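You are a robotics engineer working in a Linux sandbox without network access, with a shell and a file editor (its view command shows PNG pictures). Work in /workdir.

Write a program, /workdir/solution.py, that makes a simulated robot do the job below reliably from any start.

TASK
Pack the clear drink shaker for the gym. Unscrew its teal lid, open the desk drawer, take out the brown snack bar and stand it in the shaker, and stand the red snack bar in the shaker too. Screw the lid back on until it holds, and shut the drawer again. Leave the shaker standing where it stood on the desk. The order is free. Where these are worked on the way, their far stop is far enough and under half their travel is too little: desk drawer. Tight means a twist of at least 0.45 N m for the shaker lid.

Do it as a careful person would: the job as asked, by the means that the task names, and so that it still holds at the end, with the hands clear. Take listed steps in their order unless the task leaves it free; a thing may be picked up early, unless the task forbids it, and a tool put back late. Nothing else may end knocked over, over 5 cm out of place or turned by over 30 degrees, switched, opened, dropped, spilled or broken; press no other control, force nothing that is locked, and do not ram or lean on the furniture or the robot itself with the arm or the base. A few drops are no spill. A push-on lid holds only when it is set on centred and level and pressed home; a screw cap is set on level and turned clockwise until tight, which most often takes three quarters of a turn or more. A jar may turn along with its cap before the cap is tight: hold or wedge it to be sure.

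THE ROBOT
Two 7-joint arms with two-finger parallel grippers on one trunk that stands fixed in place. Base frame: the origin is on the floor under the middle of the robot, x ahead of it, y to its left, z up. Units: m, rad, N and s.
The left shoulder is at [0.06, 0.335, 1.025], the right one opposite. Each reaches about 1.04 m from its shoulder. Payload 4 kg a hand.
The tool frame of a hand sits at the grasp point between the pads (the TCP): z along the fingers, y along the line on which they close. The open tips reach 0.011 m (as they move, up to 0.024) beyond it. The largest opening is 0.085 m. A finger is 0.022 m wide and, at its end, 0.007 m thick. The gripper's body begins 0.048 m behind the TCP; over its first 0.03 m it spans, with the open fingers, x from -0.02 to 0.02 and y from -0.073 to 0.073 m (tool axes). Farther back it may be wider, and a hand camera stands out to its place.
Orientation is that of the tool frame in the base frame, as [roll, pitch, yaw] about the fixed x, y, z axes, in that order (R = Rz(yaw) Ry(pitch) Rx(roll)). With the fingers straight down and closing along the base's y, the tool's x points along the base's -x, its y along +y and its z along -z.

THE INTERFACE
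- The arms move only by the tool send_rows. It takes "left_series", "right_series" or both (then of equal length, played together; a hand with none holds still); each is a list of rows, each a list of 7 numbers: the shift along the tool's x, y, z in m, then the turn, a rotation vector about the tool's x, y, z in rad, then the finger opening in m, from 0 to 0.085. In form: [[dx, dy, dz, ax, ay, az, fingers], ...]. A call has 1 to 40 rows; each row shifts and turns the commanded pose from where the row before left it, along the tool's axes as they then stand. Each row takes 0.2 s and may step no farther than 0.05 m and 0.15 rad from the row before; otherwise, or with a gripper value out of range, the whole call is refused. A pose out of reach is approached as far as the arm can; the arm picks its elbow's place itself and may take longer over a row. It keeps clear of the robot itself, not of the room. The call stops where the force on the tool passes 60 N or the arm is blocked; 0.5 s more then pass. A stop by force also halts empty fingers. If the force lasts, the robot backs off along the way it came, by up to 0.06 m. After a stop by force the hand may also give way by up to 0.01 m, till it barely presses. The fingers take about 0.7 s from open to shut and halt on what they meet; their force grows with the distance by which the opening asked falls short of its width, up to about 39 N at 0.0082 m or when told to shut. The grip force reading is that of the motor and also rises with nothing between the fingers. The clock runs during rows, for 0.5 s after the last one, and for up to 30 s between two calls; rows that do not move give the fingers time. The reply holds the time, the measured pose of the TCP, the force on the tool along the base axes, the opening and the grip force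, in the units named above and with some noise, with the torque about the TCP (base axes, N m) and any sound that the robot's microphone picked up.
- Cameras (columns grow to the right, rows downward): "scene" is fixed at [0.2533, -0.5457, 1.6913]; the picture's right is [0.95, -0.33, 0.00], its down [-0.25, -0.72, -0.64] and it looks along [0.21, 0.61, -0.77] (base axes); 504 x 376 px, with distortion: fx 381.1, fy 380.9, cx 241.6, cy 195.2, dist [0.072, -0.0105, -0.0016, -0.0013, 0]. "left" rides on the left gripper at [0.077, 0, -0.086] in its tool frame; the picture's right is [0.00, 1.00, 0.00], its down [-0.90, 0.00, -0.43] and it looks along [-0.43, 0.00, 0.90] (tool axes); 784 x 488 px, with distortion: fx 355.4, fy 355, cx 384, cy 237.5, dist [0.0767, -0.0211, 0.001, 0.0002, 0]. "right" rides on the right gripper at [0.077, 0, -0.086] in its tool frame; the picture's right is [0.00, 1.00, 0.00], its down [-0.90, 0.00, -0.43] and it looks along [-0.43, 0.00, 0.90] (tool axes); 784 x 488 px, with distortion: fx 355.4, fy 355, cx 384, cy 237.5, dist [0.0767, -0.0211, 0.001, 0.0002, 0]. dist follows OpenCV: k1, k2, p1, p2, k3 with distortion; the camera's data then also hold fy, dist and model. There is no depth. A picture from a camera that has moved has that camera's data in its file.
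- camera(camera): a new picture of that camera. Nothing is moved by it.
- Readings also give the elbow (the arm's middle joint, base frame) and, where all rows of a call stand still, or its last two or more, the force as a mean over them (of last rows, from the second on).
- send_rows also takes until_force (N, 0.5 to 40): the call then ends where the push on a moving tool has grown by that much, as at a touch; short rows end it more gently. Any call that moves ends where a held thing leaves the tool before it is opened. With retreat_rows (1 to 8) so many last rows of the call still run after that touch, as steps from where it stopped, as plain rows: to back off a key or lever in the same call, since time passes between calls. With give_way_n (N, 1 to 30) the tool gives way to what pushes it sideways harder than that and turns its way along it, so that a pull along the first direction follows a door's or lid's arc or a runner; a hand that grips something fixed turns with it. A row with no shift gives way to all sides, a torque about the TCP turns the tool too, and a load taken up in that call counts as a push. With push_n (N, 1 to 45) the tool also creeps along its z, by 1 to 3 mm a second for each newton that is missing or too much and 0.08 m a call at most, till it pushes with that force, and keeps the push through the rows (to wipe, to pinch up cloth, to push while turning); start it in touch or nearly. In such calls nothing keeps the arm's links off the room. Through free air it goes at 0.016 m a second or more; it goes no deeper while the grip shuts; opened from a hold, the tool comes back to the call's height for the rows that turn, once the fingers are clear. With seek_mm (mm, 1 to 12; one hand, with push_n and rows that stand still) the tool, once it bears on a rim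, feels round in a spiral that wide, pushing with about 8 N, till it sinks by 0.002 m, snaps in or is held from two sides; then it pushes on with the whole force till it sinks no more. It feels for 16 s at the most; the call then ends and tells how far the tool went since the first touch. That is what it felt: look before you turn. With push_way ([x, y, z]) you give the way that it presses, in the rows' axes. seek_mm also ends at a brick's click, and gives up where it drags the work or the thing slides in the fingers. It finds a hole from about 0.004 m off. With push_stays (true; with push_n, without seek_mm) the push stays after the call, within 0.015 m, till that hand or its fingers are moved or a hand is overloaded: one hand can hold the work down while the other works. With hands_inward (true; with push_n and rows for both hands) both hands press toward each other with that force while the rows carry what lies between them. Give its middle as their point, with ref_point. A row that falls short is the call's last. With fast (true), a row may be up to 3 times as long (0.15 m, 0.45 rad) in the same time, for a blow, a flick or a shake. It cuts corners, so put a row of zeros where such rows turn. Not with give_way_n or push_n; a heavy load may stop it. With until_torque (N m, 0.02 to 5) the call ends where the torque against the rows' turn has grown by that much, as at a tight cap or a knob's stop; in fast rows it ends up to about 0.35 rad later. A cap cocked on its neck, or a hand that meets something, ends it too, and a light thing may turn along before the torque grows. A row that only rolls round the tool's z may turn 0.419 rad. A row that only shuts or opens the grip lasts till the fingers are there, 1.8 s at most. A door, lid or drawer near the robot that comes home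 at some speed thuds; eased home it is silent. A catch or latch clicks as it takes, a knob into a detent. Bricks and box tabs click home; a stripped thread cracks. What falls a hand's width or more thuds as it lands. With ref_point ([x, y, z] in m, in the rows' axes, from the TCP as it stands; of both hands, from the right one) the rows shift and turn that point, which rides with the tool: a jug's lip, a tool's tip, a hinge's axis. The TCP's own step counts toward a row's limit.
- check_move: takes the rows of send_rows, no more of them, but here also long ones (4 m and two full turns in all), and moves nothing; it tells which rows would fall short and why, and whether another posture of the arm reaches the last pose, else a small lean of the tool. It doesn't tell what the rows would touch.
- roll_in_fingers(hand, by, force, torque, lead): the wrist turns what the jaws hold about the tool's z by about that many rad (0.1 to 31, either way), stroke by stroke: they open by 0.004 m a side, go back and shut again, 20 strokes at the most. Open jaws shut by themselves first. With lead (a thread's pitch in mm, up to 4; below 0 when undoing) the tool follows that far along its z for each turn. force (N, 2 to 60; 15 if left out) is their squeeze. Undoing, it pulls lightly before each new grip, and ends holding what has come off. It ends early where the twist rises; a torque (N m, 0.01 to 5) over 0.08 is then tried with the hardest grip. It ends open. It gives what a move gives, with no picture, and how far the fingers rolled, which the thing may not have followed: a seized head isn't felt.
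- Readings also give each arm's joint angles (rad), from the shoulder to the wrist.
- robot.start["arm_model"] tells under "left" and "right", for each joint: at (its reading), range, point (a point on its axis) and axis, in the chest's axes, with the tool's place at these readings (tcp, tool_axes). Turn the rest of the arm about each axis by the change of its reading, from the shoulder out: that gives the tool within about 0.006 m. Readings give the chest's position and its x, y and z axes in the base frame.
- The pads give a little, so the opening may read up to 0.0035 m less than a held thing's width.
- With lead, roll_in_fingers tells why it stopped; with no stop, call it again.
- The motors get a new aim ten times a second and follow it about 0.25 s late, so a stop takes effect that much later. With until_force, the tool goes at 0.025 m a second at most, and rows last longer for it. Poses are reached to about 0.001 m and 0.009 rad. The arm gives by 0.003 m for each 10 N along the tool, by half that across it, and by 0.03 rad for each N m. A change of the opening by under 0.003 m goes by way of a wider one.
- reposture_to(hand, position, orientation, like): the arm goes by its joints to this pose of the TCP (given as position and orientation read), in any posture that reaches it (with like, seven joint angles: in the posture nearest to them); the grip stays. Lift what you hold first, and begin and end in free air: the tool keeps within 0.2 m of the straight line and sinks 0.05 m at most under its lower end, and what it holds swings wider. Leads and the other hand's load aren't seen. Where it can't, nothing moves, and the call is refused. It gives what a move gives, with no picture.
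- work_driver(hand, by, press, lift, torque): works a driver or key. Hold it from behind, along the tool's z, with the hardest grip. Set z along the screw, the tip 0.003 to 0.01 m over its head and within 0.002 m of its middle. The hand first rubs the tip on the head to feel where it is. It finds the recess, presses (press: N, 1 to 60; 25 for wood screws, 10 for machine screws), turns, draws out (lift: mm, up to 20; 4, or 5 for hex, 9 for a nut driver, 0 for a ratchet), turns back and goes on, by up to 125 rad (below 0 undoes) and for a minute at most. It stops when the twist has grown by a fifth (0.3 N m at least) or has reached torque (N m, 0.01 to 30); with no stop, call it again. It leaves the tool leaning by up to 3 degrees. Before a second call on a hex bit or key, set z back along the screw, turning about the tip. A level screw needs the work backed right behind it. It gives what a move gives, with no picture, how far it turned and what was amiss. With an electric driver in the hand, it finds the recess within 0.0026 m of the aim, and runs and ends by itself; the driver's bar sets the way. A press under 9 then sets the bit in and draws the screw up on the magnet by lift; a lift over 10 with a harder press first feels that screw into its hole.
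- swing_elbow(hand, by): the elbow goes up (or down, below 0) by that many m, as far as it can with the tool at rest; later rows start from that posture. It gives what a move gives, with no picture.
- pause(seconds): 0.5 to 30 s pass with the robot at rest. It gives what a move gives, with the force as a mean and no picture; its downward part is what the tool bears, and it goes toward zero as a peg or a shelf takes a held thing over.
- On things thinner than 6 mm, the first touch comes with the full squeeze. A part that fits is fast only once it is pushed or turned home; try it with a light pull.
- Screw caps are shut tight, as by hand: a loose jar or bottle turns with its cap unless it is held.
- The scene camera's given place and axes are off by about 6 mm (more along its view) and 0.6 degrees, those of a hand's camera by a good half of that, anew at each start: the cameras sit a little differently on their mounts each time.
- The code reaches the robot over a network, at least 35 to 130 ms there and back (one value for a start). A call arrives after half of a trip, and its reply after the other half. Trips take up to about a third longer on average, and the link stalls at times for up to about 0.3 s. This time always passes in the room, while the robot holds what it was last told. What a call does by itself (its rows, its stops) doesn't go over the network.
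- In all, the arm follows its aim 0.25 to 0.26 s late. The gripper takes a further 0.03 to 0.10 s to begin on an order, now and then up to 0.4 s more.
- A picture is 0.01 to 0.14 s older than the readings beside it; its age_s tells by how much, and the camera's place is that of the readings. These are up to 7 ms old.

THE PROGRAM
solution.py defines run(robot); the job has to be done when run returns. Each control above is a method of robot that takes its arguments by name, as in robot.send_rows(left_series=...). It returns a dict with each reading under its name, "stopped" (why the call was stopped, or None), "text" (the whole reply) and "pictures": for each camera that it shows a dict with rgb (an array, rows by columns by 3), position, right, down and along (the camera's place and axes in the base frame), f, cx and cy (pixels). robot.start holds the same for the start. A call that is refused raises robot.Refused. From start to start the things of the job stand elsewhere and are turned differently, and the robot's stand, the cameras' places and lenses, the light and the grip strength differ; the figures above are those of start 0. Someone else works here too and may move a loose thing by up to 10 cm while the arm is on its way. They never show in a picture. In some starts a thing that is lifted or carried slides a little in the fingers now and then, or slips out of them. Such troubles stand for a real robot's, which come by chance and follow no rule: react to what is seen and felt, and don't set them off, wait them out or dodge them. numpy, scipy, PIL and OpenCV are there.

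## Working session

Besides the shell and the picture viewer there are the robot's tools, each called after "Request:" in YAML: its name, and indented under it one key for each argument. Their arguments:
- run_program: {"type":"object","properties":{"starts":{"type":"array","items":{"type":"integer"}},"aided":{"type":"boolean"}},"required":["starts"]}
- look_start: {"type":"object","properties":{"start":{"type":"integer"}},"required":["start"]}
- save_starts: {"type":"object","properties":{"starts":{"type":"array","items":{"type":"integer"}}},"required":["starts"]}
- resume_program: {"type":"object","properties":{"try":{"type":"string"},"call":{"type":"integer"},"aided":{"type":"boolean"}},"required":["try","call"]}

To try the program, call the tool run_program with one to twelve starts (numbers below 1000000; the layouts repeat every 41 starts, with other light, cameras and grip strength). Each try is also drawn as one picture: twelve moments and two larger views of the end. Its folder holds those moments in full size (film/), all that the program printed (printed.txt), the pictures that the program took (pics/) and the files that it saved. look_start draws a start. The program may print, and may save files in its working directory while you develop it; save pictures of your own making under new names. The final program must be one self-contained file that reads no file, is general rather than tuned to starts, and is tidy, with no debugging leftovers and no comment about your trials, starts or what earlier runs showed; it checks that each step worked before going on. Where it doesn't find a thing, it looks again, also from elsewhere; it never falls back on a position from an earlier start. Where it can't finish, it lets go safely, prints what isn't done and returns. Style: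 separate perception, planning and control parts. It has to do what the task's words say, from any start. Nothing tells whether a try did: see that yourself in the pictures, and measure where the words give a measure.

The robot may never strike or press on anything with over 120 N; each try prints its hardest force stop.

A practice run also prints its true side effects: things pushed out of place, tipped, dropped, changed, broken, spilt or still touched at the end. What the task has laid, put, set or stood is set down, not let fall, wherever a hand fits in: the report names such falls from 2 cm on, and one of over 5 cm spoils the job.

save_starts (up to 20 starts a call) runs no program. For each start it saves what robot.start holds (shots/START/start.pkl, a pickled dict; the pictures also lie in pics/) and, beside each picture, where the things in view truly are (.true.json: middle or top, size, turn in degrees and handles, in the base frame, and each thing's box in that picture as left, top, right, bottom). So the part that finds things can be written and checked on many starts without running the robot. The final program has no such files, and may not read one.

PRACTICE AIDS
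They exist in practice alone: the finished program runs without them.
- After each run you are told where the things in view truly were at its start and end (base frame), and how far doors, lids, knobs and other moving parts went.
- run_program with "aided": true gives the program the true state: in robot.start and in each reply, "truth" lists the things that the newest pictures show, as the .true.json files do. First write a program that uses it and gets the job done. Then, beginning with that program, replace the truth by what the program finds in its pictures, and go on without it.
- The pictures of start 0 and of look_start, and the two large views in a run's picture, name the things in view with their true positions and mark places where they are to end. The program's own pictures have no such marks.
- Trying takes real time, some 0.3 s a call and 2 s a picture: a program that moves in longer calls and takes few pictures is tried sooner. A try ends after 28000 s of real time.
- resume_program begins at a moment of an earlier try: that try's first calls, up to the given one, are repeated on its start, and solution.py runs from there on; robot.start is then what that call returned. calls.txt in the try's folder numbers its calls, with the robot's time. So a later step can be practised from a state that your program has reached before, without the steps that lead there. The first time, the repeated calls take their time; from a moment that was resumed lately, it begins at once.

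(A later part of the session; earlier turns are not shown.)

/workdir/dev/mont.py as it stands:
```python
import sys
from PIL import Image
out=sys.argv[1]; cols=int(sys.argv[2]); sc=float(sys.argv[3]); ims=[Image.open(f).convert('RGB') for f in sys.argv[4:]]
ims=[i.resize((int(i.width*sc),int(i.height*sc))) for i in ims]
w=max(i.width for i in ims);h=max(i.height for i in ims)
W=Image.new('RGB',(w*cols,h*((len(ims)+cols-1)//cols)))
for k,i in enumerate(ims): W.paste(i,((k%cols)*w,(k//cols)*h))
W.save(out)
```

```bash
cd /workdir; cat src/a_head.py; sed -n 1,330p src/b_see.py
```

```text
"""Pack two snack bars into a screw-top shaker with a two-armed robot.

Parts: geometry helpers, perception (pictures to places), planning (places to
arm postures and paths), control (paths to robot calls) and the job itself.
"""
import itertools

import cv2
import numpy as np
from scipy.spatial.transform import Rotation

HANDS = ("left", "right")
UP = np.array([0.0, 0.0, 1.0])
deg = np.radians

# The gripper (m).
WIDE = 0.085
CAMERA_PLACE, CAMERA_PITCH = (0.077, 0.0, -0.086), -0.445
PLATE = ((-0.12, -0.462, 0.69), (0.165, 0.462, 0.745))

# The things of the job (m).
SHAKER_RADIUS = 0.041
SHAKER_SHOULDER = 0.131
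SHAKER_RIM = 0.168
SHAKER_WAIST = 0.082
LID_RADIUS = 0.0378
LID_HEIGHT = 0.020
LID_TOP = 0.171
RING_RADIUS, RING_THICK, RING_HEIGHT = 0.0375, 0.0016, 0.1472
BAR_LENGTH, BAR_WIDTH, BAR_THICK = 0.125, 0.034, 0.021
BAR_FIN = 0.018

# The desk, in its own frame: origin on the floor under the middle of the shut
# drawer, x into the desk, y to the left (m).
DESK_TOP = 0.780
DESK_EDGE = -0.148
DESK_LIP = (-0.170, 0.730)
HANDLE = np.array([-0.179, -0.244, 0.660])
DRAWER_TRAVEL = 0.30
DRAWER_FLOOR = 0.646
DRAWER_RIM = 0.726
DRAWER_HALF = 0.30
DRAWER_FRONT = -0.157
DRAWER_BACK = 0.23
DRAWER_WALL = 0.025
LAMP = np.array([0.25, -0.51])
LAPTOP = np.array([(x, y, 0.795) for x, y in ((0.204, 0.013), (0.204, -0.324), (0.42, -0.324), (0.42, 0.013))])
CORD = np.array([(x, y, 0.785) for x in (0.28, 0.42) for y in (0.0, 0.23)])
DESK_OUTLINE = np.array([(x, y, DESK_TOP) for x, y in (
    (-0.161, 0.385), (-0.147, -0.464), (-0.113, -0.552), (-0.039, -0.652), (0.05, -0.684), (0.12, -0.688),
    (0.22, -0.676), (0.314, -0.624), (0.38, -0.532), (0.411, -0.399), (0.407, 0.32), (0.359, 0.456), (0.278, 0.56),
    (0.171, 0.603), (0.047, 0.599), (-0.048, 0.55), (-0.12, 0.46))])
FRONT_SLANT = deg(0.9)


class Trouble(Exception):
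    """A step could not be done."""


# ================================================================ geometry

def unit(v):
    v = np.asarray(v, float)
    return v / np.linalg.norm(v, axis=-1, keepdims=True)


def turn(vector):
    return Rotation.from_rotvec(vector).as_matrix()


def turn_of(matrix):
    return Rotation.from_matrix(matrix).as_rotvec()


def pose(position=(0, 0, 0), axes=None):
    frame = np.eye(4)
    frame[:3, 3] = position
    if axes is not None:
        frame[:3, :3] = axes
    return frame


def spin(x=0.0, y=0.0, z=0.0):
    return pose(axes=turn([x, y, z]))


def inverse(frame):
    return np.linalg.inv(frame)


def carry(frame, points):
    """Points given in a frame, in that frame's parent."""
    return np.asarray(points, float) @ frame[:3, :3].T + frame[:3, 3]


def shifted(frame, by):
    """The frame moved along the base axes."""
    return pose(frame[:3, 3] + by, frame[:3, :3])


def backed(frame, distance):
    """A tool pose drawn back along the fingers."""
    return frame @ pose([0, 0, -distance])


def heading(vector):
    return float(np.arctan2(vector[1], vector[0]))


def level(angle):
    return np.array([np.cos(angle), np.sin(angle), 0.0])


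def wrap(angle, period=2 * np.pi):
    return (angle + period / 2) % period - period / 2


def aim(azimuth, tilt, roll=0.0):
    """Tool axes with the fingers tilted from straight down toward an azimuth; at roll 0 the camera is on top."""
    z = np.sin(tilt) * level(azimuth) - np.cos(tilt) * UP
    y = level(azimuth - np.pi / 2)
    return np.column_stack([np.cross(y, z), y, z]) @ turn([0, 0, roll])


def gap(a, b):
    """Distance and angle between two frames."""
    return np.linalg.norm(a[:3, 3] - b[:3, 3]), np.linalg.norm(turn_of(a[:3, :3].T @ b[:3, :3]))


def blend(a, b, share):
    """The frames that lie a share of the way from a to b; also for stacks of frames."""
    swing = turn_of(np.swapaxes(a[..., :3, :3], -1, -2) @ b[..., :3, :3])
    out = a + share * (b - a)
    out[..., :3, :3] = a[..., :3, :3] @ turn(share * swing)
    return out


def ring(radius, z=0.0, count=48):
    angle = np.linspace(0, 2 * np.pi, count, endpoint=False)
    return np.column_stack([radius * np.cos(angle), radius * np.sin(angle), np.full(count, z)])


# ================================================================ perception

def sample(image, pixels):
    spots = pixels.astype(np.float32).reshape(-1, pixels.shape[-2], 2)
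    parts = [cv2.remap(image, spots[i:i + 30000], None, cv2.INTER_LINEAR) for i in range(0, len(spots), 30000)]
    return np.concatenate(parts).reshape(pixels.shape[:-1] + image.shape[2:])


def disc(size):
    return cv2.getStructuringElement(cv2.MORPH_ELLIPSE, (int(size) | 1,) * 2)


class View:
    """A picture, its camera, and the part of it that the robot does not hide."""

    def __init__(self, picture, correction=np.eye(4)):
        self.rgb = cv2.GaussianBlur(picture["rgb"].astype(np.float32), (0, 0), 0.7)
        self.place = carry(correction, picture["position"])
        self.axes = np.array([picture[name] for name in ("right", "down", "along")]) @ correction[:3, :3].T
        self.focal = np.array([picture["f"], picture.get("fy", picture["f"])])
        self.centre = np.array([picture["cx"], picture["cy"]])
        self.lens = picture.get("dist", np.zeros(5))
        self.clear = np.ones(self.rgb.shape[:2], np.float32)

    def project(self, points):
        local = (points - self.place) @ self.axes.T
        x, y = np.moveaxis(local[..., :2] / np.maximum(local[..., 2:], 1e-4), -1, 0)
        k1, k2, p1, p2, k3 = self.lens
        r = np.minimum(x * x + y * y, 2.0)
        gain = 1 + r * (k1 + r * (k2 + r * k3)) + 2 * (p1 * y.clip(-2, 2) + p2 * x.clip(-2, 2))
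        return np.clip(np.stack([x * gain + p2 * r, y * gain + p1 * r], -1), -30, 30) * self.focal + self.centre

    def hide(self, points):
        """Leave out what lies behind a convex body."""
        points = points[(points - self.place) @ self.axes[2] > 0.01]
        if len(points) > 2:
            cv2.fillConvexPoly(self.clear, cv2.convexHull(self.project(points).round().astype(np.int32)), 0.0)

    def hide_balls(self, balls):
        for *centre, radius in balls:
            self.hide(centre + 1.05 * radius * unit(lattice((1, 1, 1), 1)[1:]))


class Plan:
    """A view redrawn on a rectangle in the level plane of a frame, as if seen from above."""

    def __init__(self, view, frame, low, high, pitch):
        self.frame, self.low, self.pitch = frame, np.array(low), pitch
        self.eye = carry(inverse(frame), view.place)
        x, y = np.meshgrid(*(np.arange(a, b, pitch) for a, b in zip(low, high)))
        self.spots = np.dstack([x, y, np.zeros_like(x)])
        pixels = view.project(carry(frame, self.spots))
        self.rgb, self.clear = sample(view.rgb, pixels), np.float32(sample(view.clear, pixels) > 0.99)

    def project(self, points):
        ray = carry(inverse(self.frame), points) - self.eye
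        return ((self.eye - ray * self.eye[2] / np.minimum(ray[..., 2:], -1e-3))[..., :2] - self.low) / self.pitch

    def crossings(self, height):
        """Where the lines of sight to the spots pass a height above the floor."""
        share = min(1.0, (height - self.frame[2, 3]) / self.eye[2])
        return np.moveaxis(self.spots + share * (self.eye - self.spots), -1, 0)[:2]

    def covered(self, body):
        """The part of the plan that a convex body covers."""
        hull = cv2.convexHull(self.project(body).round().astype(np.int32))
        return cv2.fillConvexPoly(np.zeros_like(self.clear), hull, 1.0)


def nudged(frame, moves):
    """The frame after each of some moves (a shift and a turn, in its own axes)."""
    steps = np.tile(np.eye(4), (len(moves), 1, 1))
    steps[:, :3, :3], steps[:, :3, 3] = turn(moves[:, 3:]), moves[:, :3]
    return frame @ steps


def lattice(steps, counts):
    """All moves of up to so many steps either way along each axis whose step is not zero; the first is no move."""
    counts = np.broadcast_to(counts, len(steps)) * np.not_equal(steps, 0)
    grids = np.meshgrid(*(sorted(range(-n, n + 1), key=abs) for n in counts), indexing="ij")
    return np.column_stack([grid.ravel() for grid in grids]) * np.array(steps)


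def settle(frame, score, steps, counts=2):
    """Move a frame to where a score is highest: over a lattice of moves first, and on by ever smaller steps."""
    moves = lattice(steps, counts)
    for size in (1, 0.5, 0.5, 0.25, 0.25, 0.125):
        moved = nudged(frame, moves)
        frame = moved[score(moved).argmax()]
        moves = size * lattice(steps, 1)
    return frame


def carry_all(frames, points):
    return points @ np.swapaxes(frames[:, :3, :3], 1, 2) + frames[:, None, :3, 3]


class Edges:
    """Spots along straight edges of a thing, each with its outward direction in one view."""

    def __init__(self, view, frame, starts, ends, spacing=5.0):
        def pixels(points):
            return view.project(carry(frame, points))

        counts = np.clip(np.linalg.norm(pixels(ends) - pixels(starts), axis=1) / spacing, 1, 40).astype(int)
        runs = np.repeat(ends - starts, counts, axis=0)
        shares = np.concatenate([(np.arange(count) + 0.5) / count for count in counts])
        self.points = np.repeat(starts, counts, axis=0) + runs * shares[:, None]
        self.normals = unit(pixels(self.points + 0.01 * runs) - pixels(self.points) + 1e-9)[:, ::-1] * [-1, 1]
        self.view = view

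    @classmethod
    def around(cls, view, frame, corners):
        """The edges of a level polygon whose corners run anticlockwise."""
        return cls(view, frame, corners, np.roll(corners, -1, axis=0))

    @classmethod
    def silhouette(cls, view, frame, body):
        """The outline of a convex body."""
        pixels = view.project(carry(frame, body)).astype(np.float32)
        return cls.around(view, frame, body[cv2.convexHull(pixels, clockwise=True, returnPoints=False)[:, 0]])

    def contrast(self, image, frames, reach, ways=None):
        """For each frame and spot, how much higher the image is just inside than just outside; nan where hidden."""
        pixels, ways = self.view.project(carry_all(frames, self.points)), self.normals if ways is None else ways
        inner, outer = pixels - reach * ways, pixels + reach * ways
        step = sample(image, inner) - sample(image, outer)
        if image.ndim == 3:
            step = np.linalg.norm(step, axis=-1)
        return np.where(sample(self.view.clear, inner) * sample(self.view.clear, outer) > 0.99, step, np.nan)

    def match(self, image, reach, scale):
        """A score for frames: how many of the spots show a contrast of about this scale."""
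        return lambda frames: np.nansum(np.tanh(self.contrast(image, frames, reach).clip(0) / scale), axis=1)

    def facing(self, ways):
        """For each spot and each of some directions in the view, how far the spot belongs to that side."""
        return np.clip(self.normals @ unit(ways).T, 0, None) ** 8

    def strict_match(self, image, reach, scale, sides, weights):
        """A score from 0 to 1, for which an edge must run the right way and each side of the thing must show."""
        shares, ways = sides / (sides.sum(0) + 1e-9), (self.normals, self.normals[:, ::-1] * [-1, 1])

        def score(frames):
            across, along = (self.contrast(image, frames, reach, way) for way in ways)
            shown = np.nan_to_num(np.tanh((across - np.abs(along)).clip(0) / scale), nan=0.3) @ shares
            return np.exp(np.average(np.log(shown + 0.1), axis=1, weights=weights)) - 0.1
        return score


def box(x, y, z):
    return np.array(list(itertools.product(x, y, z)))


def finger_bodies(width):
    """Convex bodies, in the tool frame, that cover the fingers and the palm."""
    inner, tip = width / 2 - 0.001, tip_reach(width) + 0.001
    pad = box((-0.012, 0.012), (inner, inner + 0.011), (tip - 0.04, tip))
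    heel = box((-0.014, 0.016), (inner, inner + 0.021), (tip - 0.036,))
    back = np.vstack([heel, box((-0.008, 0.008), (inner + 0.016,), (tip - 0.006,))])
    link = np.vstack([heel, box((-0.02, 0.02), (0.008, 0.058 + 0.2 * width), (-0.06,))])
    palm = box((-0.02, 0.034), (0, 0.03), (-0.07, -0.058))
    return [body * [1, side, 1] for side in (1, -1) for body in (pad, back, link, palm)]


# Straight edges of a fully open finger's pad, in the tool frame: start and end of each.
PAD_EDGES = np.array([
    [(0.011, 0.0442, -0.026), (0.011, 0.0442, 0.006)], [(0.011, 0.0493, -0.026), (0.011, 0.0493, 0.006)],
    [(0.011, 0.0445, -0.0264), (0.011, 0.049, -0.0264)], [(0.011, 0.0435, 0.0079), (0.011, 0.0485, 0.0079)],
    [(-0.011, 0.0427, -0.02), (-0.011, 0.0427, 0.005)], [(-0.006, 0.0425, 0.0108), (0.007, 0.0425, 0.0108)]])


class Eye:
    """A hand's camera, which learns how it sits on its mount from the finger pads in its pictures."""

    def __init__(self):
        self.correction, self.match = np.eye(4), 0.45

    def calibrate(self, picture, tool):
        view, ahead = View(picture), spin(y=CAMERA_PITCH)
        pads = carry(inverse(ahead), np.vstack([PAD_EDGES, PAD_EDGES * [1, -1, 1]]))
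        edges = Edges(view, tool @ ahead, pads[:, 0], pads[:, 1], spacing=3.0)
        seen = settle(tool @ ahead, edges.match(view.rgb, 2.5, 60), (0.0013, 0.0012, 0.002, 0, 0, 0), 7)
        match = edges.match(view.rgb, 1.3, 60)
        seen = settle(seen, match, (0.0004, 0.0004, 0.0007, 0, 0, 0.004), 3)
        share = match(seen[None])[0] / len(edges.points)
        if share > self.match:
            self.correction, self.match = ahead @ inverse(seen) @ tool, share

    def view(self, picture, tool, width):
        if width > WIDE - 0.001 and self.match < 0.8:
            self.calibrate(picture, tool)
        view = View(picture, tool @ self.correction @ inverse(tool))
        for body in finger_bodies(width):
            view.hide(carry(tool, body))
        return view


# ---------------------------------------------------------------- the desk

def woodiness(rgb):
    return rgb[..., 0] - rgb[..., 1]


def squared_up(views, desk):
    """The desk's frame, turned to fit the lines of its front edge, which is a little slanted."""
    turns, sharpness = deg(np.arange(-4, 4.01, 0.1)), []
    for yaw in turns:
        edge = shifted(desk @ pose([DESK_EDGE, -0.04, 0]) @ spin(z=yaw), DESK_TOP * UP)
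        plans = [Plan(view, edge, (-0.07, -0.4), (0.03, 0.4), 0.002) for view in views]
        steps = [np.tanh(np.diff(np.log(plan.rgb[..., 0] + 10)) / 0.15) * plan.clear[:, 1:] * plan.clear[:, :-1]
                 for plan in plans]
        sharpness.append(sum(np.sum(step.mean(0) ** 2) for step in steps))
    return desk @ spin(z=turns[np.argmax(sharpness)] - FRONT_SLANT)


def find_desk(views):
    """The desk's frame, from the outline of its red wooden top and of the laptop on it, or None."""
    pitch, half = 0.01, 90
    plans = [Plan(view, pose(DESK_TOP * UP), (-0.1, -1.5), (2.0, 1.8), pitch) for view in views]
    seen = sum(plan.clear for plan in plans)
    wood = sum(woodiness(plan.rgb) * plan.clear for plan in plans) / np.maximum(seen, 1)
    vote = np.float32(np.tanh(6 * (wood / max(1.0, np.percentile(wood[seen > 0], 97)) - 0.62)) * (seen > 0))
    options = []
    for yaw in deg(np.arange(-75, 76, 3)):
        top, laptop = (cv2.fillPoly(np.zeros((2 * half + 1,) * 2, np.float32),
                                    [(carry(spin(z=yaw), corners)[:, :2] / pitch + half).round().astype(np.int32)], 1.0)
                       for corners in (DESK_OUTLINE, LAPTOP))
        pattern = 2 * (top - 2 * laptop * top) - cv2.dilate(top, disc(0.16 / pitch))
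        score = cv2.filter2D(vote, -1, pattern / top.sum(), borderType=cv2.BORDER_CONSTANT)
        options.append((score.max(), pose(plans[0].spots.reshape(-1, 3)[score.argmax()]) @ spin(z=yaw)))
    score, desk = max(options, key=lambda option: option[0])
    outlines = [(view, corners, cv2.morphologyEx(image, cv2.MORPH_OPEN, disc(13))) for view in views
                for corners, image in ((DESK_OUTLINE, woodiness(view.rgb)), (LAPTOP, view.rgb[..., 2]))]
    for reach, step, count, turning in ((4.0, 0.012, 4, 1.5), (2.0, 0.004, 4, 0.0)):
        matches = [Edges.around(view, desk, corners).match(image, reach, 50) for view, corners, image in outlines]
        desk = settle(desk, lambda frames: sum(match(frames) for match in matches),
                      (step, step, 0, 0, 0, turning * step), count)
        if turning:
            desk = squared_up(views, desk)
    LOG["desk"] = score
    return desk if score > 0.55 else None


# ---------------------------------------------------------------- the shaker and its lid

LID_BODY = np.vstack([ring(LID_RADIUS, z) for z in (0.0, LID_HEIGHT)])
CAPPED_BODY = np.vstack([ring(RING_RADIUS, RING_HEIGHT - RING_THICK / 2), ring(LID_RADIUS, LID_TOP)])


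def tealness(rgb):
    """0 on wood, a half on white or grey, 1 on the lid's teal."""
    red, green = rgb[..., 0], rgb[..., 1]
    return np.clip(0.5 + 2 * (green - red) / (green + red + 20), 0, 1)


def dark_tealness(rgb):
    return tealness(rgb) + 1 - rgb[..., 0] / 255


def near_arc(radius, z, spread=70, count=7):
    """Points on the side of a circle that faces -x."""
    return np.array([-radius * level(angle) + z * UP for angle in deg(np.linspace(-spread, spread, count))])


def facing_frames(view, desk, height, near):
    """Frames at a height all over the desk, or around a place on it, with x pointing away from the camera."""
    middle = (0.1, -0.05) if near is None else carry(inverse(desk), near[:3, 3])[:2]
    half = (0.27, 0.65) if near is None else (0.14, 0.14)
    x, y = np.meshgrid(*(np.arange(m - h, m + h, 0.005 if near is None else 0.003) for m, h in zip(middle, half)))
    places = carry(desk, np.column_stack([x.ravel(), y.ravel(), np.full(x.size, height)]))
    away = places - view.place
    moves = np.column_stack([places, np.zeros((x.size, 2)), np.arctan2(away[:, 1], away[:, 0])])
    return nudged(np.eye(4), moves[np.hypot(away[:, 0], away[:, 1]) > 0.02])


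def values_at(view, image, frames, points):
    shown = image * view.clear
    return np.vstack([sample(shown, view.project(carry_all(frames[i:i + 4000], points)))
                      for i in range(0, len(frames), 4000)])


def teal_share(view, frames, points):
    """1 where the points are teal on the whole, less where they are as red as the wood."""
    return np.clip(5 * values_at(view, cv2.dilate(tealness(view.rgb), disc(3)), frames, points).mean(1) - 1.1, 0, 1)


def lid_likeness(view, frames):
    """How well a dark teal band, with nothing like it beside or below, stands on each frame; the top may glare."""
    tone = np.clip(2 * dark_tealness(view.rgb) - 1.6, 0, 1)
    ribs = np.vstack([near_arc(LID_RADIUS, z, 72) for z in (0.004, 0.012)])
    band, top, beside, below = (values_at(view, tone, frames, points).mean(1) for points in (
        ribs, ring(0.03, LID_HEIGHT, 8), np.vstack([near_arc(LID_RADIUS + 0.007, z, 80, 2) for z in (0.004, 0.012)]),
        near_arc(LID_RADIUS + 0.006, -0.01, 40)))
    return (0.85 * band + 0.15 * top - 0.6 * beside - 0.4 * below) * teal_share(view, frames, ribs)


def line_likeness(view, frames, margin, spread):
    """How well a thin teal line runs along the near side of a ring on each frame."""
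    tone = cv2.dilate(dark_tealness(view.rgb), disc(3))
    on, above, below = (values_at(view, tone, frames, near_arc(RING_RADIUS - 0.8 * z, z, spread, 9))
                        for z in (0, margin, -margin))
    line = np.tanh((on - np.maximum(above, below)).clip(0) / 0.3).mean(1)
    return line * teal_share(view, frames, near_arc(RING_RADIUS, 0, spread))


def far_line_likeness(view, frames):
    """How well the ring's far side shows through the clear neck; middling where the near side would hide it."""
    on, above, below = (values_at(view, dark_tealness(view.rgb), frames, -near_arc(0.0355, -z, 55, 11))
                        for z in (0, 0.003, -0.003))
    edge_on = np.abs(((view.place - frames[:, :3, 3]) * frames[:, :3, 2]).sum(1)) < 0.0025
    return np.where(edge_on, 0.3, np.tanh((on - np.maximum(above, below)).clip(0) / 0.15).mean(1))


def ring_likeness(view, frames):
    """How well such a line runs on each frame and also ends where the ring does."""
    tone = cv2.dilate(dark_tealness(view.rgb), disc(3))
    on, *beyond = (values_at(view, tone, frames, near_arc(RING_RADIUS + out, z, 72, 2))
                   for out, z in ((0, 0), (0.005, 0), (0.005, 0.001), (0.005, -0.001)))
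    ends = np.tanh((on - np.max(beyond, axis=0)).clip(0) / 0.3).mean(1)
    return line_likeness(view, frames, 0.005, 72) * (0.6 + 0.4 * ends)


def likeliest(views, likeness, desk, height, near):
    """The highest likeness, and the view and the frame that have it."""
    options = []
    for view in views:
        frames = facing_frames(view, desk, height, near)
        if near is not None:
```

```bash
cd /workdir; sed -n 330,450p src/b_see.py; awk '/== cap/{p=1} p' runs/059_start352/log.txt | grep -v -e MOVED -e '!! from' | cut -c1-170 | head -75
```

```text
        if near is not None:
            frames = np.concatenate([frames @ pose(z * UP) for z in (0, 0.0015, -0.0015)])
        scores = likeness(view, frames)
        options.append((scores.max(), view, frames[scores.argmax()]))
    return max(options, key=lambda option: option[0])


def body_match(view, frame, reach, body):
    """A score for frames near this one: how well a teal body's outline shows, at its sides and its foot above all."""
    marks = body[0, 2] * UP + [(0, 0.01, 0), (0, 0, 0), (0, 0, -0.01)]
    right, down = np.diff(view.project(carry(frame, marks)), axis=0)
    edges = Edges.silhouette(view, frame, body)
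    sides = edges.facing(np.array([right, -right, down, -down]) + 1e-9)
    return edges.strict_match(dark_tealness(view.rgb), reach, 0.4, sides, (1, 1, 1, 0.3))


def ring_match(view, frame, reach, height):
    """The same for the ring at a height over the frame: its dark lower edge, its ends and the clear wall below them."""
    distance = max(0.052, np.linalg.norm(carry(inverse(frame), view.place)[:2]))

    def visible_arc(radius, z, count):
        return near_arc(radius, z, np.degrees(np.arccos(radius / distance)), count)

    def flanks(radius, low, high, spacing, scale):
        edges = Edges(view, frame, visible_arc(radius, low, 2), visible_arc(radius, high, 2), spacing)
        return edges.strict_match(view.rgb, reach, scale, np.eye(2)[np.int32(edges.points[:, 1] > 0)], np.ones(2))

    edge, shoulder = height - RING_THICK / 2, height - RING_HEIGHT + SHAKER_SHOULDER
    arc = visible_arc(RING_RADIUS, edge, 16)
    foot = Edges(view, frame, arc[:-1], arc[1:], spacing=4.0)
    zones = np.digitize(foot.points[:, 1] / arc[0, 1], (-0.8, -0.45, 0.45, 0.8))
    foot = foot.strict_match(dark_tealness(view.rgb), reach, 0.4, np.eye(5)[zones], np.ones(5))
    ends = flanks(RING_RADIUS, edge + 0.3 * RING_THICK, edge + 1.1 * RING_THICK, 1.0, 50)
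    wall = flanks(SHAKER_RADIUS, shoulder - min(0.1, 0.25 * distance), shoulder, 5.0, 25)
    return lambda frames: foot(frames) * (0.3 + 0.25 * ends(frames) + 0.45 * wall(frames))


def fit_outline(view, frame, matcher, shape, steps, counts):
    """Fit an outline to a view; gives the frame and the match."""
    frame = settle(frame, matcher(view, frame, 1.8, shape), steps, counts)
    match = matcher(view, frame, 1.4, shape)
    frame = settle(frame, match, np.multiply(steps, 0.5), 1)
    return frame, match(frame[None])[0]


def find_shaker(views, desk, capped, near=None):
    """The frame of the shaker standing on the desk, from its teal lid or the teal ring round its neck, or None."""
    likeness, height = (lid_likeness, LID_TOP - LID_HEIGHT) if capped else (ring_likeness, RING_HEIGHT)
    score, view, frame = likeliest(views, likeness, desk, DESK_TOP + height, near)
    close = np.linalg.norm(frame[:3, 3] - view.place) < 0.35
    steps = (0.002, 0.0008, 0.0006, 0, 0, 0) if close else (0.003, 0.002, 0, 0, 0, 0)
    frame[2, 3] = DESK_TOP
    frame, match = fit_outline(view, frame, *((body_match, CAPPED_BODY) if capped else (ring_match, RING_HEIGHT)),
                               steps, (12, 6, 6, 0, 0, 0))
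    LOG["shaker"] = score, match, frame[2, 3] - DESK_TOP
    return pose([*frame[:2, 3], DESK_TOP]) if score > 0.3 and match > 0.25 and score + match > 0.8 else None


def neck_is_bare(view, frame):
    """Whether the neck over a ring at this frame is in view, and shows no lid."""
    pallor = 2 - dark_tealness(view.rgb)
    bands = [values_at(view, pallor, frame[None], near_arc(LID_RADIUS, rise, 60)) for rise in (0.0075, 0.01, 0.0125)]
    return bool(np.median(bands, axis=2).min() > 1.0)


def shaker_in_fingers(view, guess, held):
    """The frame of the shaker in the fingers of the hand that took the view (or None), and whether it may be capped.

    Standing, it may be a little off along the desk; held, it may have slid along its axis or swung between the pads.
    """
    def both_sides(view, frame, reach, height):
        near = ring_match(view, frame, reach, height)
        return lambda frames: (near(frames) * (1 + far_line_likeness(view, frames @ pose(height * UP)))
                               * (frames[:, :3, 2] @ guess[:3, 2]) ** 30)

    waist, height = guess @ pose(SHAKER_WAIST * UP), RING_HEIGHT - SHAKER_WAIST
    facing = spin(z=heading(-carry(inverse(waist), view.place)))
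    moves = (lattice((0.002, 0.001, 0.0005, 0, 0.02, 0), (3, 3, 80, 0, 8, 0)) if held
             else lattice((0.0007, 0.0007, 0.0004, 0, 0, 0), (24, 9, 8, 0, 0, 0)))
    moved = nudged(waist @ facing @ pose(-0.02 * held * UP), moves)
    line = line_likeness(view, moved @ pose(height * UP), 0.002, 45)
    likely = moved[line >= 0.6 * line.max()]
    shown = line[line >= 0.6 * line.max()] * (1 + far_line_likeness(view, likely @ pose(height * UP)))
    likely = likely[np.argsort(-shown)[:4000]]
    waist = likely[both_sides(view, likely[0], 2.5, height)(likely).argmax()]
    waist, match = fit_outline(view, waist, both_sides, height, (0.0004, 0.0004, 0.0002, 0, 0.005 * held, 0),
                               (4, 2, 3, 0, 3, 0))
    LOG["held"] = line.max(), match
    frame = waist @ inverse(facing) @ pose(-SHAKER_WAIST * UP)
    return frame if line.max() > 0.6 and match > 0.2 else None, not neck_is_bare(view, waist @ pose(height * UP))


def find_lid(views, desk, near=None):
    """The frame of the lid lying on the desk, or None."""
    score, view, frame = likeliest(views, lid_likeness, desk, DESK_TOP, near)
    frame, match = fit_outline(view, frame, body_match, LID_BODY, (0.001, 0.001, 0, 0, 0, 0), 9)
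    LOG["lid"] = score, match
    return pose(frame[:3, 3]) if score > 0.4 and match > 0.3 else None


# ---------------------------------------------------------------- the bars

BAR_BODY = np.vstack([box((-0.0625, 0.0625), (-0.016, 0.016), (0,)),
                      box((-0.043, 0.043), (-0.017, 0.017), (-0.007, 0.007)),
                      box((-0.04, 0.04), (-0.012, 0.012), (-0.0105, 0.0105))])
BAR_FACE = box((-0.04, 0.04), (-0.011, 0.011), (0.0105,))


def hue(rgb):
    """0 for red, 1 for yellow; white glare leaves it as it is."""
    return np.clip((rgb[..., 1] - rgb[..., 2]) / (np.maximum(rgb[..., 0] - rgb[..., 2], 0) + 8), 0, 0.6)


def red_relief(plan):
    """From 0 on the wood to 1 on the red wrapper, its lettering wiped out."""
    hues = hue(plan.rgb)
    wood = min(0.33, np.median(hues[plan.clear > 0]))
    red = np.clip(1.4 - 1.5 * hues / wood, 0, 1) * np.clip(woodiness(plan.rgb) / 30 - 1, 0, 1)
    return cv2.morphologyEx(red, cv2.MORPH_CLOSE, disc(0.01 / plan.pitch)) * plan.clear


== cap call 269 t 570.7
276   see find_lid take_lid/close_in (-0.5 -0.1 -1.5) [0.98 0.89] 
278   see find_lid take_lid/close_in (0.6 0.7 -3.0) [0.96 0.91] 
281 r take_lid/grip_lid (842.7 -316.3 801.4) F [-0.4  0.2 -0.4] Mz -0.00 w 75.0 
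282    held r lid (-0.5 0.4 -2.3) tilt 0 put_lid_on/take_lid F [ 0.3  0.2 -0.8] [-0.1 -0.9  0.2]
284 !! stand_by/stand_by reposture_to was refused: it found no way there; nothing moved | 
287 !! stand_by/stand_by reposture_to was refused: it found no way there; nothing moved | 
291    STAND r lid 0.8 (-40.2 -420.0 920.1)
295   see find_shaker take_shaker/close_in (1.7 -1.2 0.0) [ 0.93  0.85 -0.  ] 
297   see find_shaker take_shaker/close_in (-0.4 -0.9 0.0) [0.94 0.75 0.  ] 
300   see shaker_in_fingers take_shaker/grip_shaker (0.3 -0.7 0.1) [1.   1.37] False
301 l take_shaker/grip_shaker (849.1 343.5 863.3) F [ 0.   0.3 -0.3] Mz -0.01 w 78.8 
302    held l shaker (0.5 -0.5 -0.7) tilt 0 take_shaker/grip_shaker F [-0.4 -0.3 -1.2] [-0.2 -0.4  0.8]
304   see shaker_in_fingers present/watch_shaker (0.6 -1.4 0.7) [1.   1.19] False
305    held l shaker (-0.8 -0.8 -1.5) tilt 0 put_lid_on/present F [ 0.4 -0.9 -1. ] [0.1 0.  0.2]
306    SLID r lid (1.9 -0.3 -10.7) tilt 3 put_lid_on/present F [-1.  -0.1 -0.7] [-0.5  0.4 -2.8]
307   see shaker_in_fingers present/watch_shaker (0.6 -1.5 0.8) [1.   1.53] False
308    held l shaker (-0.9 -0.3 -1.3) tilt 0 put_lid_on/seat_lid F [-0.3 -0.1 -2.7] [-0.6 -0.2  0. ]
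309 r put_lid_on/seat_lid (739.5 -143.4 1019.2) F [ 0.2  0.3 -0.6] Mz 0.01 w 74.0 
   HOVER lid-shaker (-6.0 -3.0 114.0) tilt 0 4 lid err (6.6 2.1)
310 r put_lid_on/seat_lid (740.3 -143.0 996.9) F [ 0.5 -0.1  1.6] Mz -0.03 w 74.0 row 15 (right): F
311   see shaker_in_fingers seat_lid/watch_shaker (0.1 -0.4 0.2) [1.   1.51] False
312    held l shaker (-0.7 -0.2 -0.3) tilt 0 put_lid_on/seat_lid F [ 0.3  0.3 -2.9] [ 0.7 -0.5  0.4]
314 r put_lid_on/seat_lid (739.5 -142.8 1017.4) F [ 0.3  1.  -0.4] Mz 0.01 w 74.0 
   HOVER lid-shaker (-6.0 -2.0 114.0) tilt 0 3 lid err (6.4 1.6)
315 r put_lid_on/seat_lid (738.6 -142.5 994.9) F [ 0.3 -0.1  1.1] Mz 0.01 w 74.0 row 14 (right): F
316   see shaker_in_fingers seat_lid/watch_shaker (0.1 -1.4 0.3) [1.  1.5] False
317    held l shaker (-0.4 -0.8 -0.9) tilt 1 put_lid_on/seat_lid F [-0.5  0.3 -1.3] [-0.7  0.6  0.8]
319 r put_lid_on/seat_lid (739.5 -142.8 1014.8) F [ 0.1 -0.3 -0.2] Mz 0.01 w 74.0 
   HOVER lid-shaker (-6.0 -3.0 113.0) tilt 1 3 lid err (6.5 1.5)
320 r put_lid_on/seat_lid (739.6 -142.9 993.8) F [ 0.  -0.5  1.8] Mz 0.00 w 74.0 row 14 (right): F
321   see shaker_in_fingers seat_lid/watch_shaker (1.0 -0.9 0.5) [1.   1.48] False
322    held l shaker (-0.3 0.3 -1.3) tilt 1 put_lid_on/seat_lid F [ 0.  -0.5 -2. ] [ 0.4 -0.4 -0.2]
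324 r put_lid_on/seat_lid (739.1 -140.9 1012.4) F [0.6 0.2 0.1] Mz 0.03 w 74.0 
   HOVER lid-shaker (-5.0 -1.0 113.0) tilt 1 3 lid err (6.1 1.4)
325 r put_lid_on/seat_lid (739.9 -142.0 990.5) F [ 0.2 -0.8  1.3] Mz 0.01 w 74.0 row 14 (right): F
326   see shaker_in_fingers seat_lid/watch_shaker (0.8 -1.5 0.6) [1.   1.44] False
327    held l shaker (-0.4 -0.5 -1.5) tilt 1 put_lid_on/seat_lid F [ 0.3  0.3 -2.8] [-0.4 -0.2  0. ]
Trouble: the lid does not find the neck.
329    STAND r lid 0.5 (-39.9 -420.0 919.9)
331   see shaker_in_fingers return_shaker/watch_shaker (0.7 -1.5 -0.1) [1.   1.11] False
332    held l shaker (-0.4 -0.0 -1.3) tilt 1 let_go/return_shaker F [ 0.4 -0.4 -1.3] [-0.4  0.4 -0.1]
334 l let_go/return_shaker (848.9 344.3 863.4) F [0.3 1.5 0. ] Mz 0.07 w 78.8 row 3 (left): F
341 r let_go/put_down (840.7 -314.1 798.5) F [ 0.2 -0.3  0.6] Mz 0.01 w 74.0 row 15 (right): F
350   see find_lid take_lid/close_in (1.0 0.9 -3.0) [0.99 0.88] 
352   see find_lid take_lid/close_in (0.1 0.3 -1.5) [0.98 0.88] 
355 r take_lid/grip_lid (831.0 -317.2 802.9) F [ 0.4 -0.1 -0.7] Mz -0.01 w 75.0 
356    held r lid (-0.4 -0.1 0.0) tilt 0 put_lid_on/take_lid F [ 0.2  0.4 -0.4] [-0.1 -0.4 -0.3]
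358 !! stand_by/stand_by reposture_to was refused: it found no way there; nothing moved | 
361 !! stand_by/stand_by reposture_to was refused: it found no way there; nothing moved | 
365    STAND r lid 0.8 (-40.2 -420.2 919.5)
369   see find_shaker take_shaker/close_in (2.4 -1.5 0.0) [ 0.93  0.86 -0.  ] 
371   see find_shaker take_shaker/close_in (0.5 -1.0 0.0) [0.93 0.76 0.  ] 
374   see shaker_in_fingers take_shaker/grip_shaker (0.8 -1.0 0.2) [1.   1.39] False
375 l take_shaker/grip_shaker (848.0 344.5 864.0) F [-0.5  0.2  0.1] Mz 0.03 w 78.9 
376    held l shaker (0.2 -0.8 -0.5) tilt 0 take_shaker/grip_shaker F [-0.1 -0.4 -1.8] [0.1 0.1 0. ]
378   see shaker_in_fingers present/watch_shaker (0.3 -1.3 0.5) [1.   1.14] False
379    held l shaker (-0.5 -0.1 -0.8) tilt 1 put_lid_on/present F [ 0.   0.4 -2.3] [-0.4 -0.1 -0.6]
380    SLID r lid (0.7 -0.3 -7.9) tilt 4 put_lid_on/present F [ 1.4 -0.2 -0.2] [-0.4 -0.5 -2.2]
381   see shaker_in_fingers present/watch_shaker (0.4 -0.8 0.1) [1.   1.42] False
382    held l shaker (-0.2 -0.0 -0.8) tilt 1 put_lid_on/seat_lid F [-0.6 -0.8 -1.8] [0.1 0.2 1.1]
383 r put_lid_on/seat_lid (740.7 -144.1 1018.1) F [-0.2 -0.2 -0.7] Mz -0.00 w 74.3 
383    SLID r lid (0.7 -0.1 -10.6) tilt 7 put_lid_on/seat_lid F [-0.2 -0.2 -0.7] [ 0.4 -0.2 -2. ]
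   HOVER lid-shaker (-2.0 -5.0 114.0) tilt 1 7 lid err (3.0 5.0)
384 r put_lid_on/seat_lid (740.1 -143.5 993.6) F [-0.8  0.2  1.5] Mz 0.04 w 74.3 row 15 (right): F
385   see shaker_in_fingers seat_lid/watch_shaker (0.4 -1.0 0.4) [1.   1.38] False
386    held l shaker (-0.1 -0.2 -0.7) tilt 1 put_lid_on/seat_lid F [ 0.2 -0.6 -2.2] [ 0.2 -0.8 -0.6]
388 r put_lid_on/seat_lid (741.3 -144.5 1014.5) F [-0.1 -0.9  0.3] Mz -0.00 w 74.3 
   HOVER lid-shaker (-2.0 -6.0 113.0) tilt 1 6 lid err (3.5 5.4)
389 r put_lid_on/seat_lid (741.4 -145.1 992.9) F [ 0.1 -0.3  1.5] Mz -0.01 w 74.3 row 14 (right): F
390   see shaker_in_fingers seat_lid/watch_shaker (0.1 -0.7 0.4) [1.   1.37] False
391    held l shaker (-0.4 -0.1 -1.7) tilt 1 put_lid_on/seat_lid F [-0.1 -0.5 -2. ] [ 0.1 -0.6  0.8]
393 r put_lid_on/seat_lid (739.6 -143.9 1013.4) F [ 0.7  0.3 -0.3] Mz -0.02 w 74.3 
   HOVER lid-shaker (-2.0 -5.0 114.0) tilt 1 7 lid err (2.9 5.2)
394 r put_lid_on/seat_lid (740.1 -143.3 988.5) F [-0.2  1.1  0.4] Mz -0.00 w 74.3 row 15 (right): F
```

```bash
cd /workdir; R=runs/059_start352; python dev/mont.py /tmp/m.png 3 0.6 $R/v307*.png $R/v311*.png $R/v326*.png $R/v385*.png $R/v454*.png $R/v460*.png
```

```text
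(no output)
```

View /tmp/m.png

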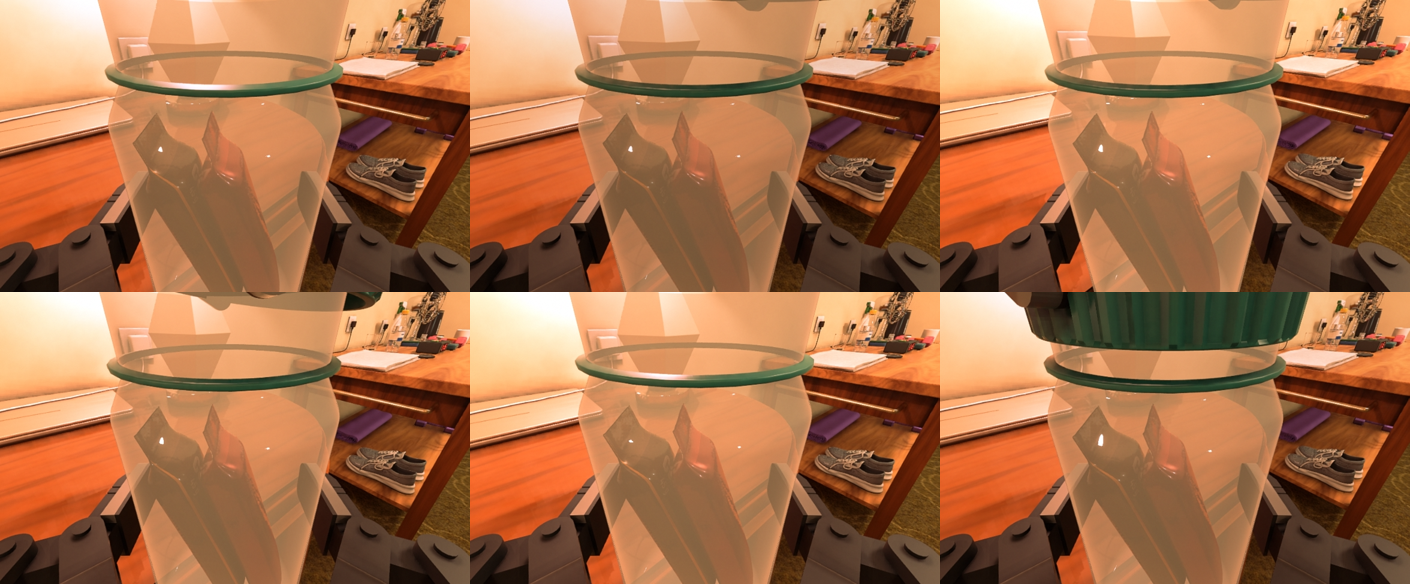

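```bash
cd /workdir; grep -v -e '!! from' runs/059_start333/log.txt | awk '/== pack red/{p=1} p' | awk '!/MOVED/ || c++<3' | cut -c1-170 | head -60; echo; echo 330; awk '/== uncap/{p=1} /== pack/{p=0} p' runs/059_start330/log.txt | cut -c1-170
```

```text
== pack red bar call 104 t 232.4
106   see find_bar take_bar/locate_bar (1.9 -8.3 0.5) -1 deg [1.57 0.78] 
106    PLAN red bar 0 None
107 l take_bar/drag_bar (419.9 479.8 1180.3) F [-0.3  0.  -0.3] Mz 0.00 w 0.3 
114    MOVED snack bar (-23.0 -10.0 0.0) since 113 l send_rows take_bar/drag_bar hand at 0.06
123   see find_bar take_bar/locate_bar (3.5 -5.6 0.5) -4 deg [1.73 0.92] 
123    PLAN red bar 0 None
124 l take_bar/drag_bar (419.8 479.8 1179.7) F [-0.5  0.2 -0.1] Mz 0.04 w 0.1 
129    MOVED snack bar (14.0 98.0 0.0) since 128 l send_rows take_bar/drag_bar hand at 0.14
140   see find_bar take_bar/locate_bar (0.1 -0.9 0.5) 9 deg [2.05 1.47] 
140    PLAN red bar 0 None
Trouble: no hand reaches the red bar.
   cpu 11 s desk_views/overview
142   see find_bar take_bar/locate_bar (-0.3 -0.3 0.5) 10 deg [2.05 1.59] 
142    PLAN red bar 0 None
Trouble: no hand reaches the red bar.
   cpu 10 s desk_views/overview
144   see find_bar take_bar/locate_bar (0.5 -0.3 0.5) 9 deg [2.04 1.56] 
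144    PLAN red bar 0 None
Trouble: no hand reaches the red bar.
   cpu 10 s desk_views/overview
146   see find_bar take_bar/locate_bar (0.0 -0.5 0.5) 9 deg [2.04 1.59] 
146    PLAN red bar 0 None
Trouble: no hand reaches the red bar.
   cpu 10 s desk_views/overview
148   see find_bar take_bar/locate_bar (0.9 0.8 0.5) 9 deg [2.04 1.62] 
148    PLAN red bar 0 None
Trouble: no hand reaches the red bar.
== pack brown bar call 148 t 305.7
   cpu 9 s drawer_views/view_from
151   see find_bar take_bar/locate_bar (10.5 -0.3 0.5) -2 deg [2.68 1.3 ] 
153    PLAN brown bar 0 ('r', 0.058, 'lean 0', 'tilt 0')
158   see find_bar take_bar/close_in (-5.1 0.2 0.5) -0 deg [2.93 2.17] 
160   see find_bar take_bar/close_in (-1.2 0.1 0.5) 0 deg [2.98 2.07] 
163 r take_bar/grip_bar (567.3 -105.8 670.8) F [1.2 0.6 0.3] Mz -0.00 w 33.7 
164    held r brown bar (1.1 -0.6 -0.4) tilt 0 grip_bar/lift_bar F [ 0.7  1.  -0.2] [-0.2  0.6  0. ]
172 !! hand_over/meet the brown bar left the right hand | 
Trouble: the brown bar left the right hand.
173    MOVED snack bar (105.0 381.0 0.0) since 173 r send_rows let_go hand at 0.40
180   see find_bar take_bar/locate_bar (1.5 -9.6 0.5) 4 deg [1.51 1.22] 
180    PLAN brown bar 0 ('r', 0.08, 'lean 0', 'tilt 42')
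187   see find_bar take_bar/close_in (1.0 1.1 0.5) 0 deg [2.02 1.18] 
189   see find_bar take_bar/close_in (-1.0 1.6 0.5) 1 deg [2.01 1.15] 
192 r take_bar/grip_bar (866.8 -172.9 806.5) F [ 0.2 -0.1 -0.8] Mz -0.02 w 34.5 
193 !! grip_bar/lift_bar the brown bar left the right hand | 
Trouble: the brown bar left the right hand.
202   see find_bar take_bar/locate_bar (3.1 -6.9 0.5) -1 deg [1.89 1.47] 
202    PLAN brown bar 0 ('r', 0.058, 'lean 0', 'tilt 42')
209   see find_bar take_bar/close_in (-1.0 0.4 0.5) -1 deg [2.06 1.62] 
211   see find_bar take_bar/close_in (-0.6 0.2 0.5) -1 deg [2.04 1.5 ] 
214 r take_bar/grip_bar (868.0 -172.0 806.5) F [-1.  -0.8 -0.5] Mz -0.01 w 34.0 
215    held r brown bar (0.3 0.0 0.2) tilt 177 grip_bar/lift_bar F [-0.3  0.4 -0.1] [-0.2 -0.4  0. ]
225 l hand_over/feel_for_fin (724.9 49.8 958.0) F [-1.1 -0.8  1.2] Mz 0.30 w 19.7 
228 l hand_over/feel_for_fin (725.1 54.5 959.3) F [ 0.   0.4 -0.1] Mz 0.15 w 20.0 
231 l hand_over/feel_for_fin (725.8 61.8 961.7) F [-1.5  2.5  1.6] Mz 0.27 w 3.2 
232    held l brown bar (0.2 -1.6 -0.8) tilt 160 pack/hand_over F [0.5 0.3 0.3] [-0.4 -0.5 -0.4]
240    STAND l brown bar 0.5 (-39.9 380.2 920.1)
246   see find_shaker take_shaker/close_in (-0.4 0.6 0.0) [ 1.    0.88 -0.  ] 
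248   see find_shaker take_shaker/close_in (1.0 1.3 0.0) [ 0.99  0.93 -0.  ] 
251   see shaker_in_fingers take_shaker/grip_shaker (0.1 0.4 0.3) [1.   1.54] False

330
== uncap call 43 t 96.2
52   see find_shaker take_shaker/close_in (1.2 -2.0 0.0) [ 0.93  0.9  -0.  ] 
54   see find_shaker take_shaker/close_in (-0.1 -1.3 0.0) [ 0.89  0.82 -0.  ] 
57   see shaker_in_fingers take_shaker/grip_shaker (-0.1 -1.2 0.0) [1.  0.7] True
58 l take_shaker/grip_shaker (811.9 326.9 863.1) F [-1.2  0.6 -0.6] Mz -0.01 w 79.0 
59    held l shaker (-0.1 -0.6 -0.7) tilt 0 take_shaker/grip_shaker F [-0.4  0.7 -1.9] [-0.2 -0.1  0.7]
62   see shaker_in_fingers present/watch_shaker (-1.9 0.4 -1.8) [1.   0.66] True
63    held l shaker (1.7 -0.5 1.1) tilt 0 uncap/present F [-0.3  0.7 -1.8] [-0.2  0.8  0.4]
65   see shaker_in_fingers present/watch_shaker (-2.4 1.9 -3.8) [1.   0.57] True
66    held l shaker (4.0 -0.5 2.4) tilt 0 uncap/unscrew F [ 0.1  0.6 -1.6] [ 0.2 -0.3 -0.3]
68 r unscrew/grip_lid (582.6 -143.2 985.5) F [-2.   1.9  3. ] Mz 0.04 w 75.2 
73 r unscrew/grip_lid (584.2 -145.3 986.6) F [ 1.1 -0.2  0.9] Mz -0.02 w 75.2 
76 r uncap/unscrew (583.3 -146.9 988.4) F [-0.3 -3.5  2.7] Mz 0.04 w 74.6 row 6 (right): F
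82 r lift_lid/grip_lid (583.4 -144.6 986.6) F [-0.4 -3.7  2.7] Mz 0.06 w 75.1 
83 r uncap/lift_lid (584.2 -145.0 993.2) F [-1.  -0.9 -0.1] Mz -0.01 w 75.1 row 5 (right): F
83    held r lid (1.6 0.7 -3.6) tilt 4 uncap/lift_lid F [-1.  -0.9 -0.1] [ 1.   1.4 -0.1]
Trouble: the lid is still caught on the neck.
89   see shaker_in_fingers return_shaker/watch_shaker (0.2 -1.9 0.6) [1.   0.83] True
90    held l shaker (-0.3 0.2 -1.7) tilt 1 let_go/return_shaker F [-0.2  0.1 -1.2] [ 0.   0.1 -0.7]
92 l let_go/return_shaker (813.6 326.6 862.5) F [-0.1 -0.3  0. ] Mz 0.02 w 79.0 row 7 (left): F
102   see find_shaker take_shaker/close_in (-1.7 -0.2 0.0) [0.98 0.81 0.  ] 
104   see find_shaker take_shaker/close_in (-0.4 -0.2 0.0) [ 0.99  0.74 -0.  ] 
107   see shaker_in_fingers take_shaker/grip_shaker (-0.8 -0.6 -0.1) [1.   0.65] True
108 l take_shaker/grip_shaker (813.2 325.2 863.1) F [-0.5 -0.5 -0.5] Mz -0.01 w 78.8 
109    held l shaker (-0.3 0.1 0.9) tilt 0 take_shaker/grip_shaker F [-0.4 -0.5 -1.3] [-0.4  0.1  0.6]
111   see shaker_in_fingers present/watch_shaker (-0.9 -0.6 -0.0) [1.   0.72] True
112    held l shaker (0.0 0.2 0.1) tilt 0 uncap/present F [ 0.5  0.5 -0.6] [0.6 0.  0.2]
114   see shaker_in_fingers present/watch_shaker (-0.8 -0.9 0.3) [1.  0.7] True
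115    held l shaker (-0.4 0.2 -0.5) tilt 0 uncap/unscrew F [ 0.  -1.8 -1.1] [-0.4 -0.6  0.1]
117 r unscrew/grip_lid (579.0 -142.3 988.7) F [ 0.1 -0.4 -0.1] Mz 0.01 w 75.5 
122 r unscrew/grip_lid (579.3 -142.4 991.2) F [0.  0.  0.2] Mz -0.01 w 75.7 
125 r uncap/unscrew (579.6 -142.0 989.9) F [ 0.4  1.4 -2.2] Mz -0.05 w 75.7 row 6 (right): F
132 r lift_lid/grip_lid (579.0 -141.9 991.2) F [-0.2 -0.3  0.8] Mz -0.02 w 74.6 
133    held r lid (-0.2 0.3 -0.7) tilt 1 uncap/lift_lid F [ 0.7  0.4 -0.8] [-0.3  0.1  0. ]
135    STAND r lid inf (-411.4 -482.1 1163.2)
137   see shaker_in_fingers return_shaker/watch_shaker (-1.0 -0.3 0.0) [1.   1.24] False
138    held l shaker (0.1 -0.5 -0.2) tilt 0 let_go/return_shaker F [ 0.1 -0.5 -0.8] [ 0.2  0.4 -1.1]
140 l let_go/return_shaker (809.8 326.8 863.4) F [-0.2 -0.4  0. ] Mz -0.07 w 78.8 row 7 (left): F
148 r let_go/put_down (742.3 -354.1 800.2) F [-0.1 -0.6  1.3] Mz 0.02 w 74.6 row 15 (right): F
```

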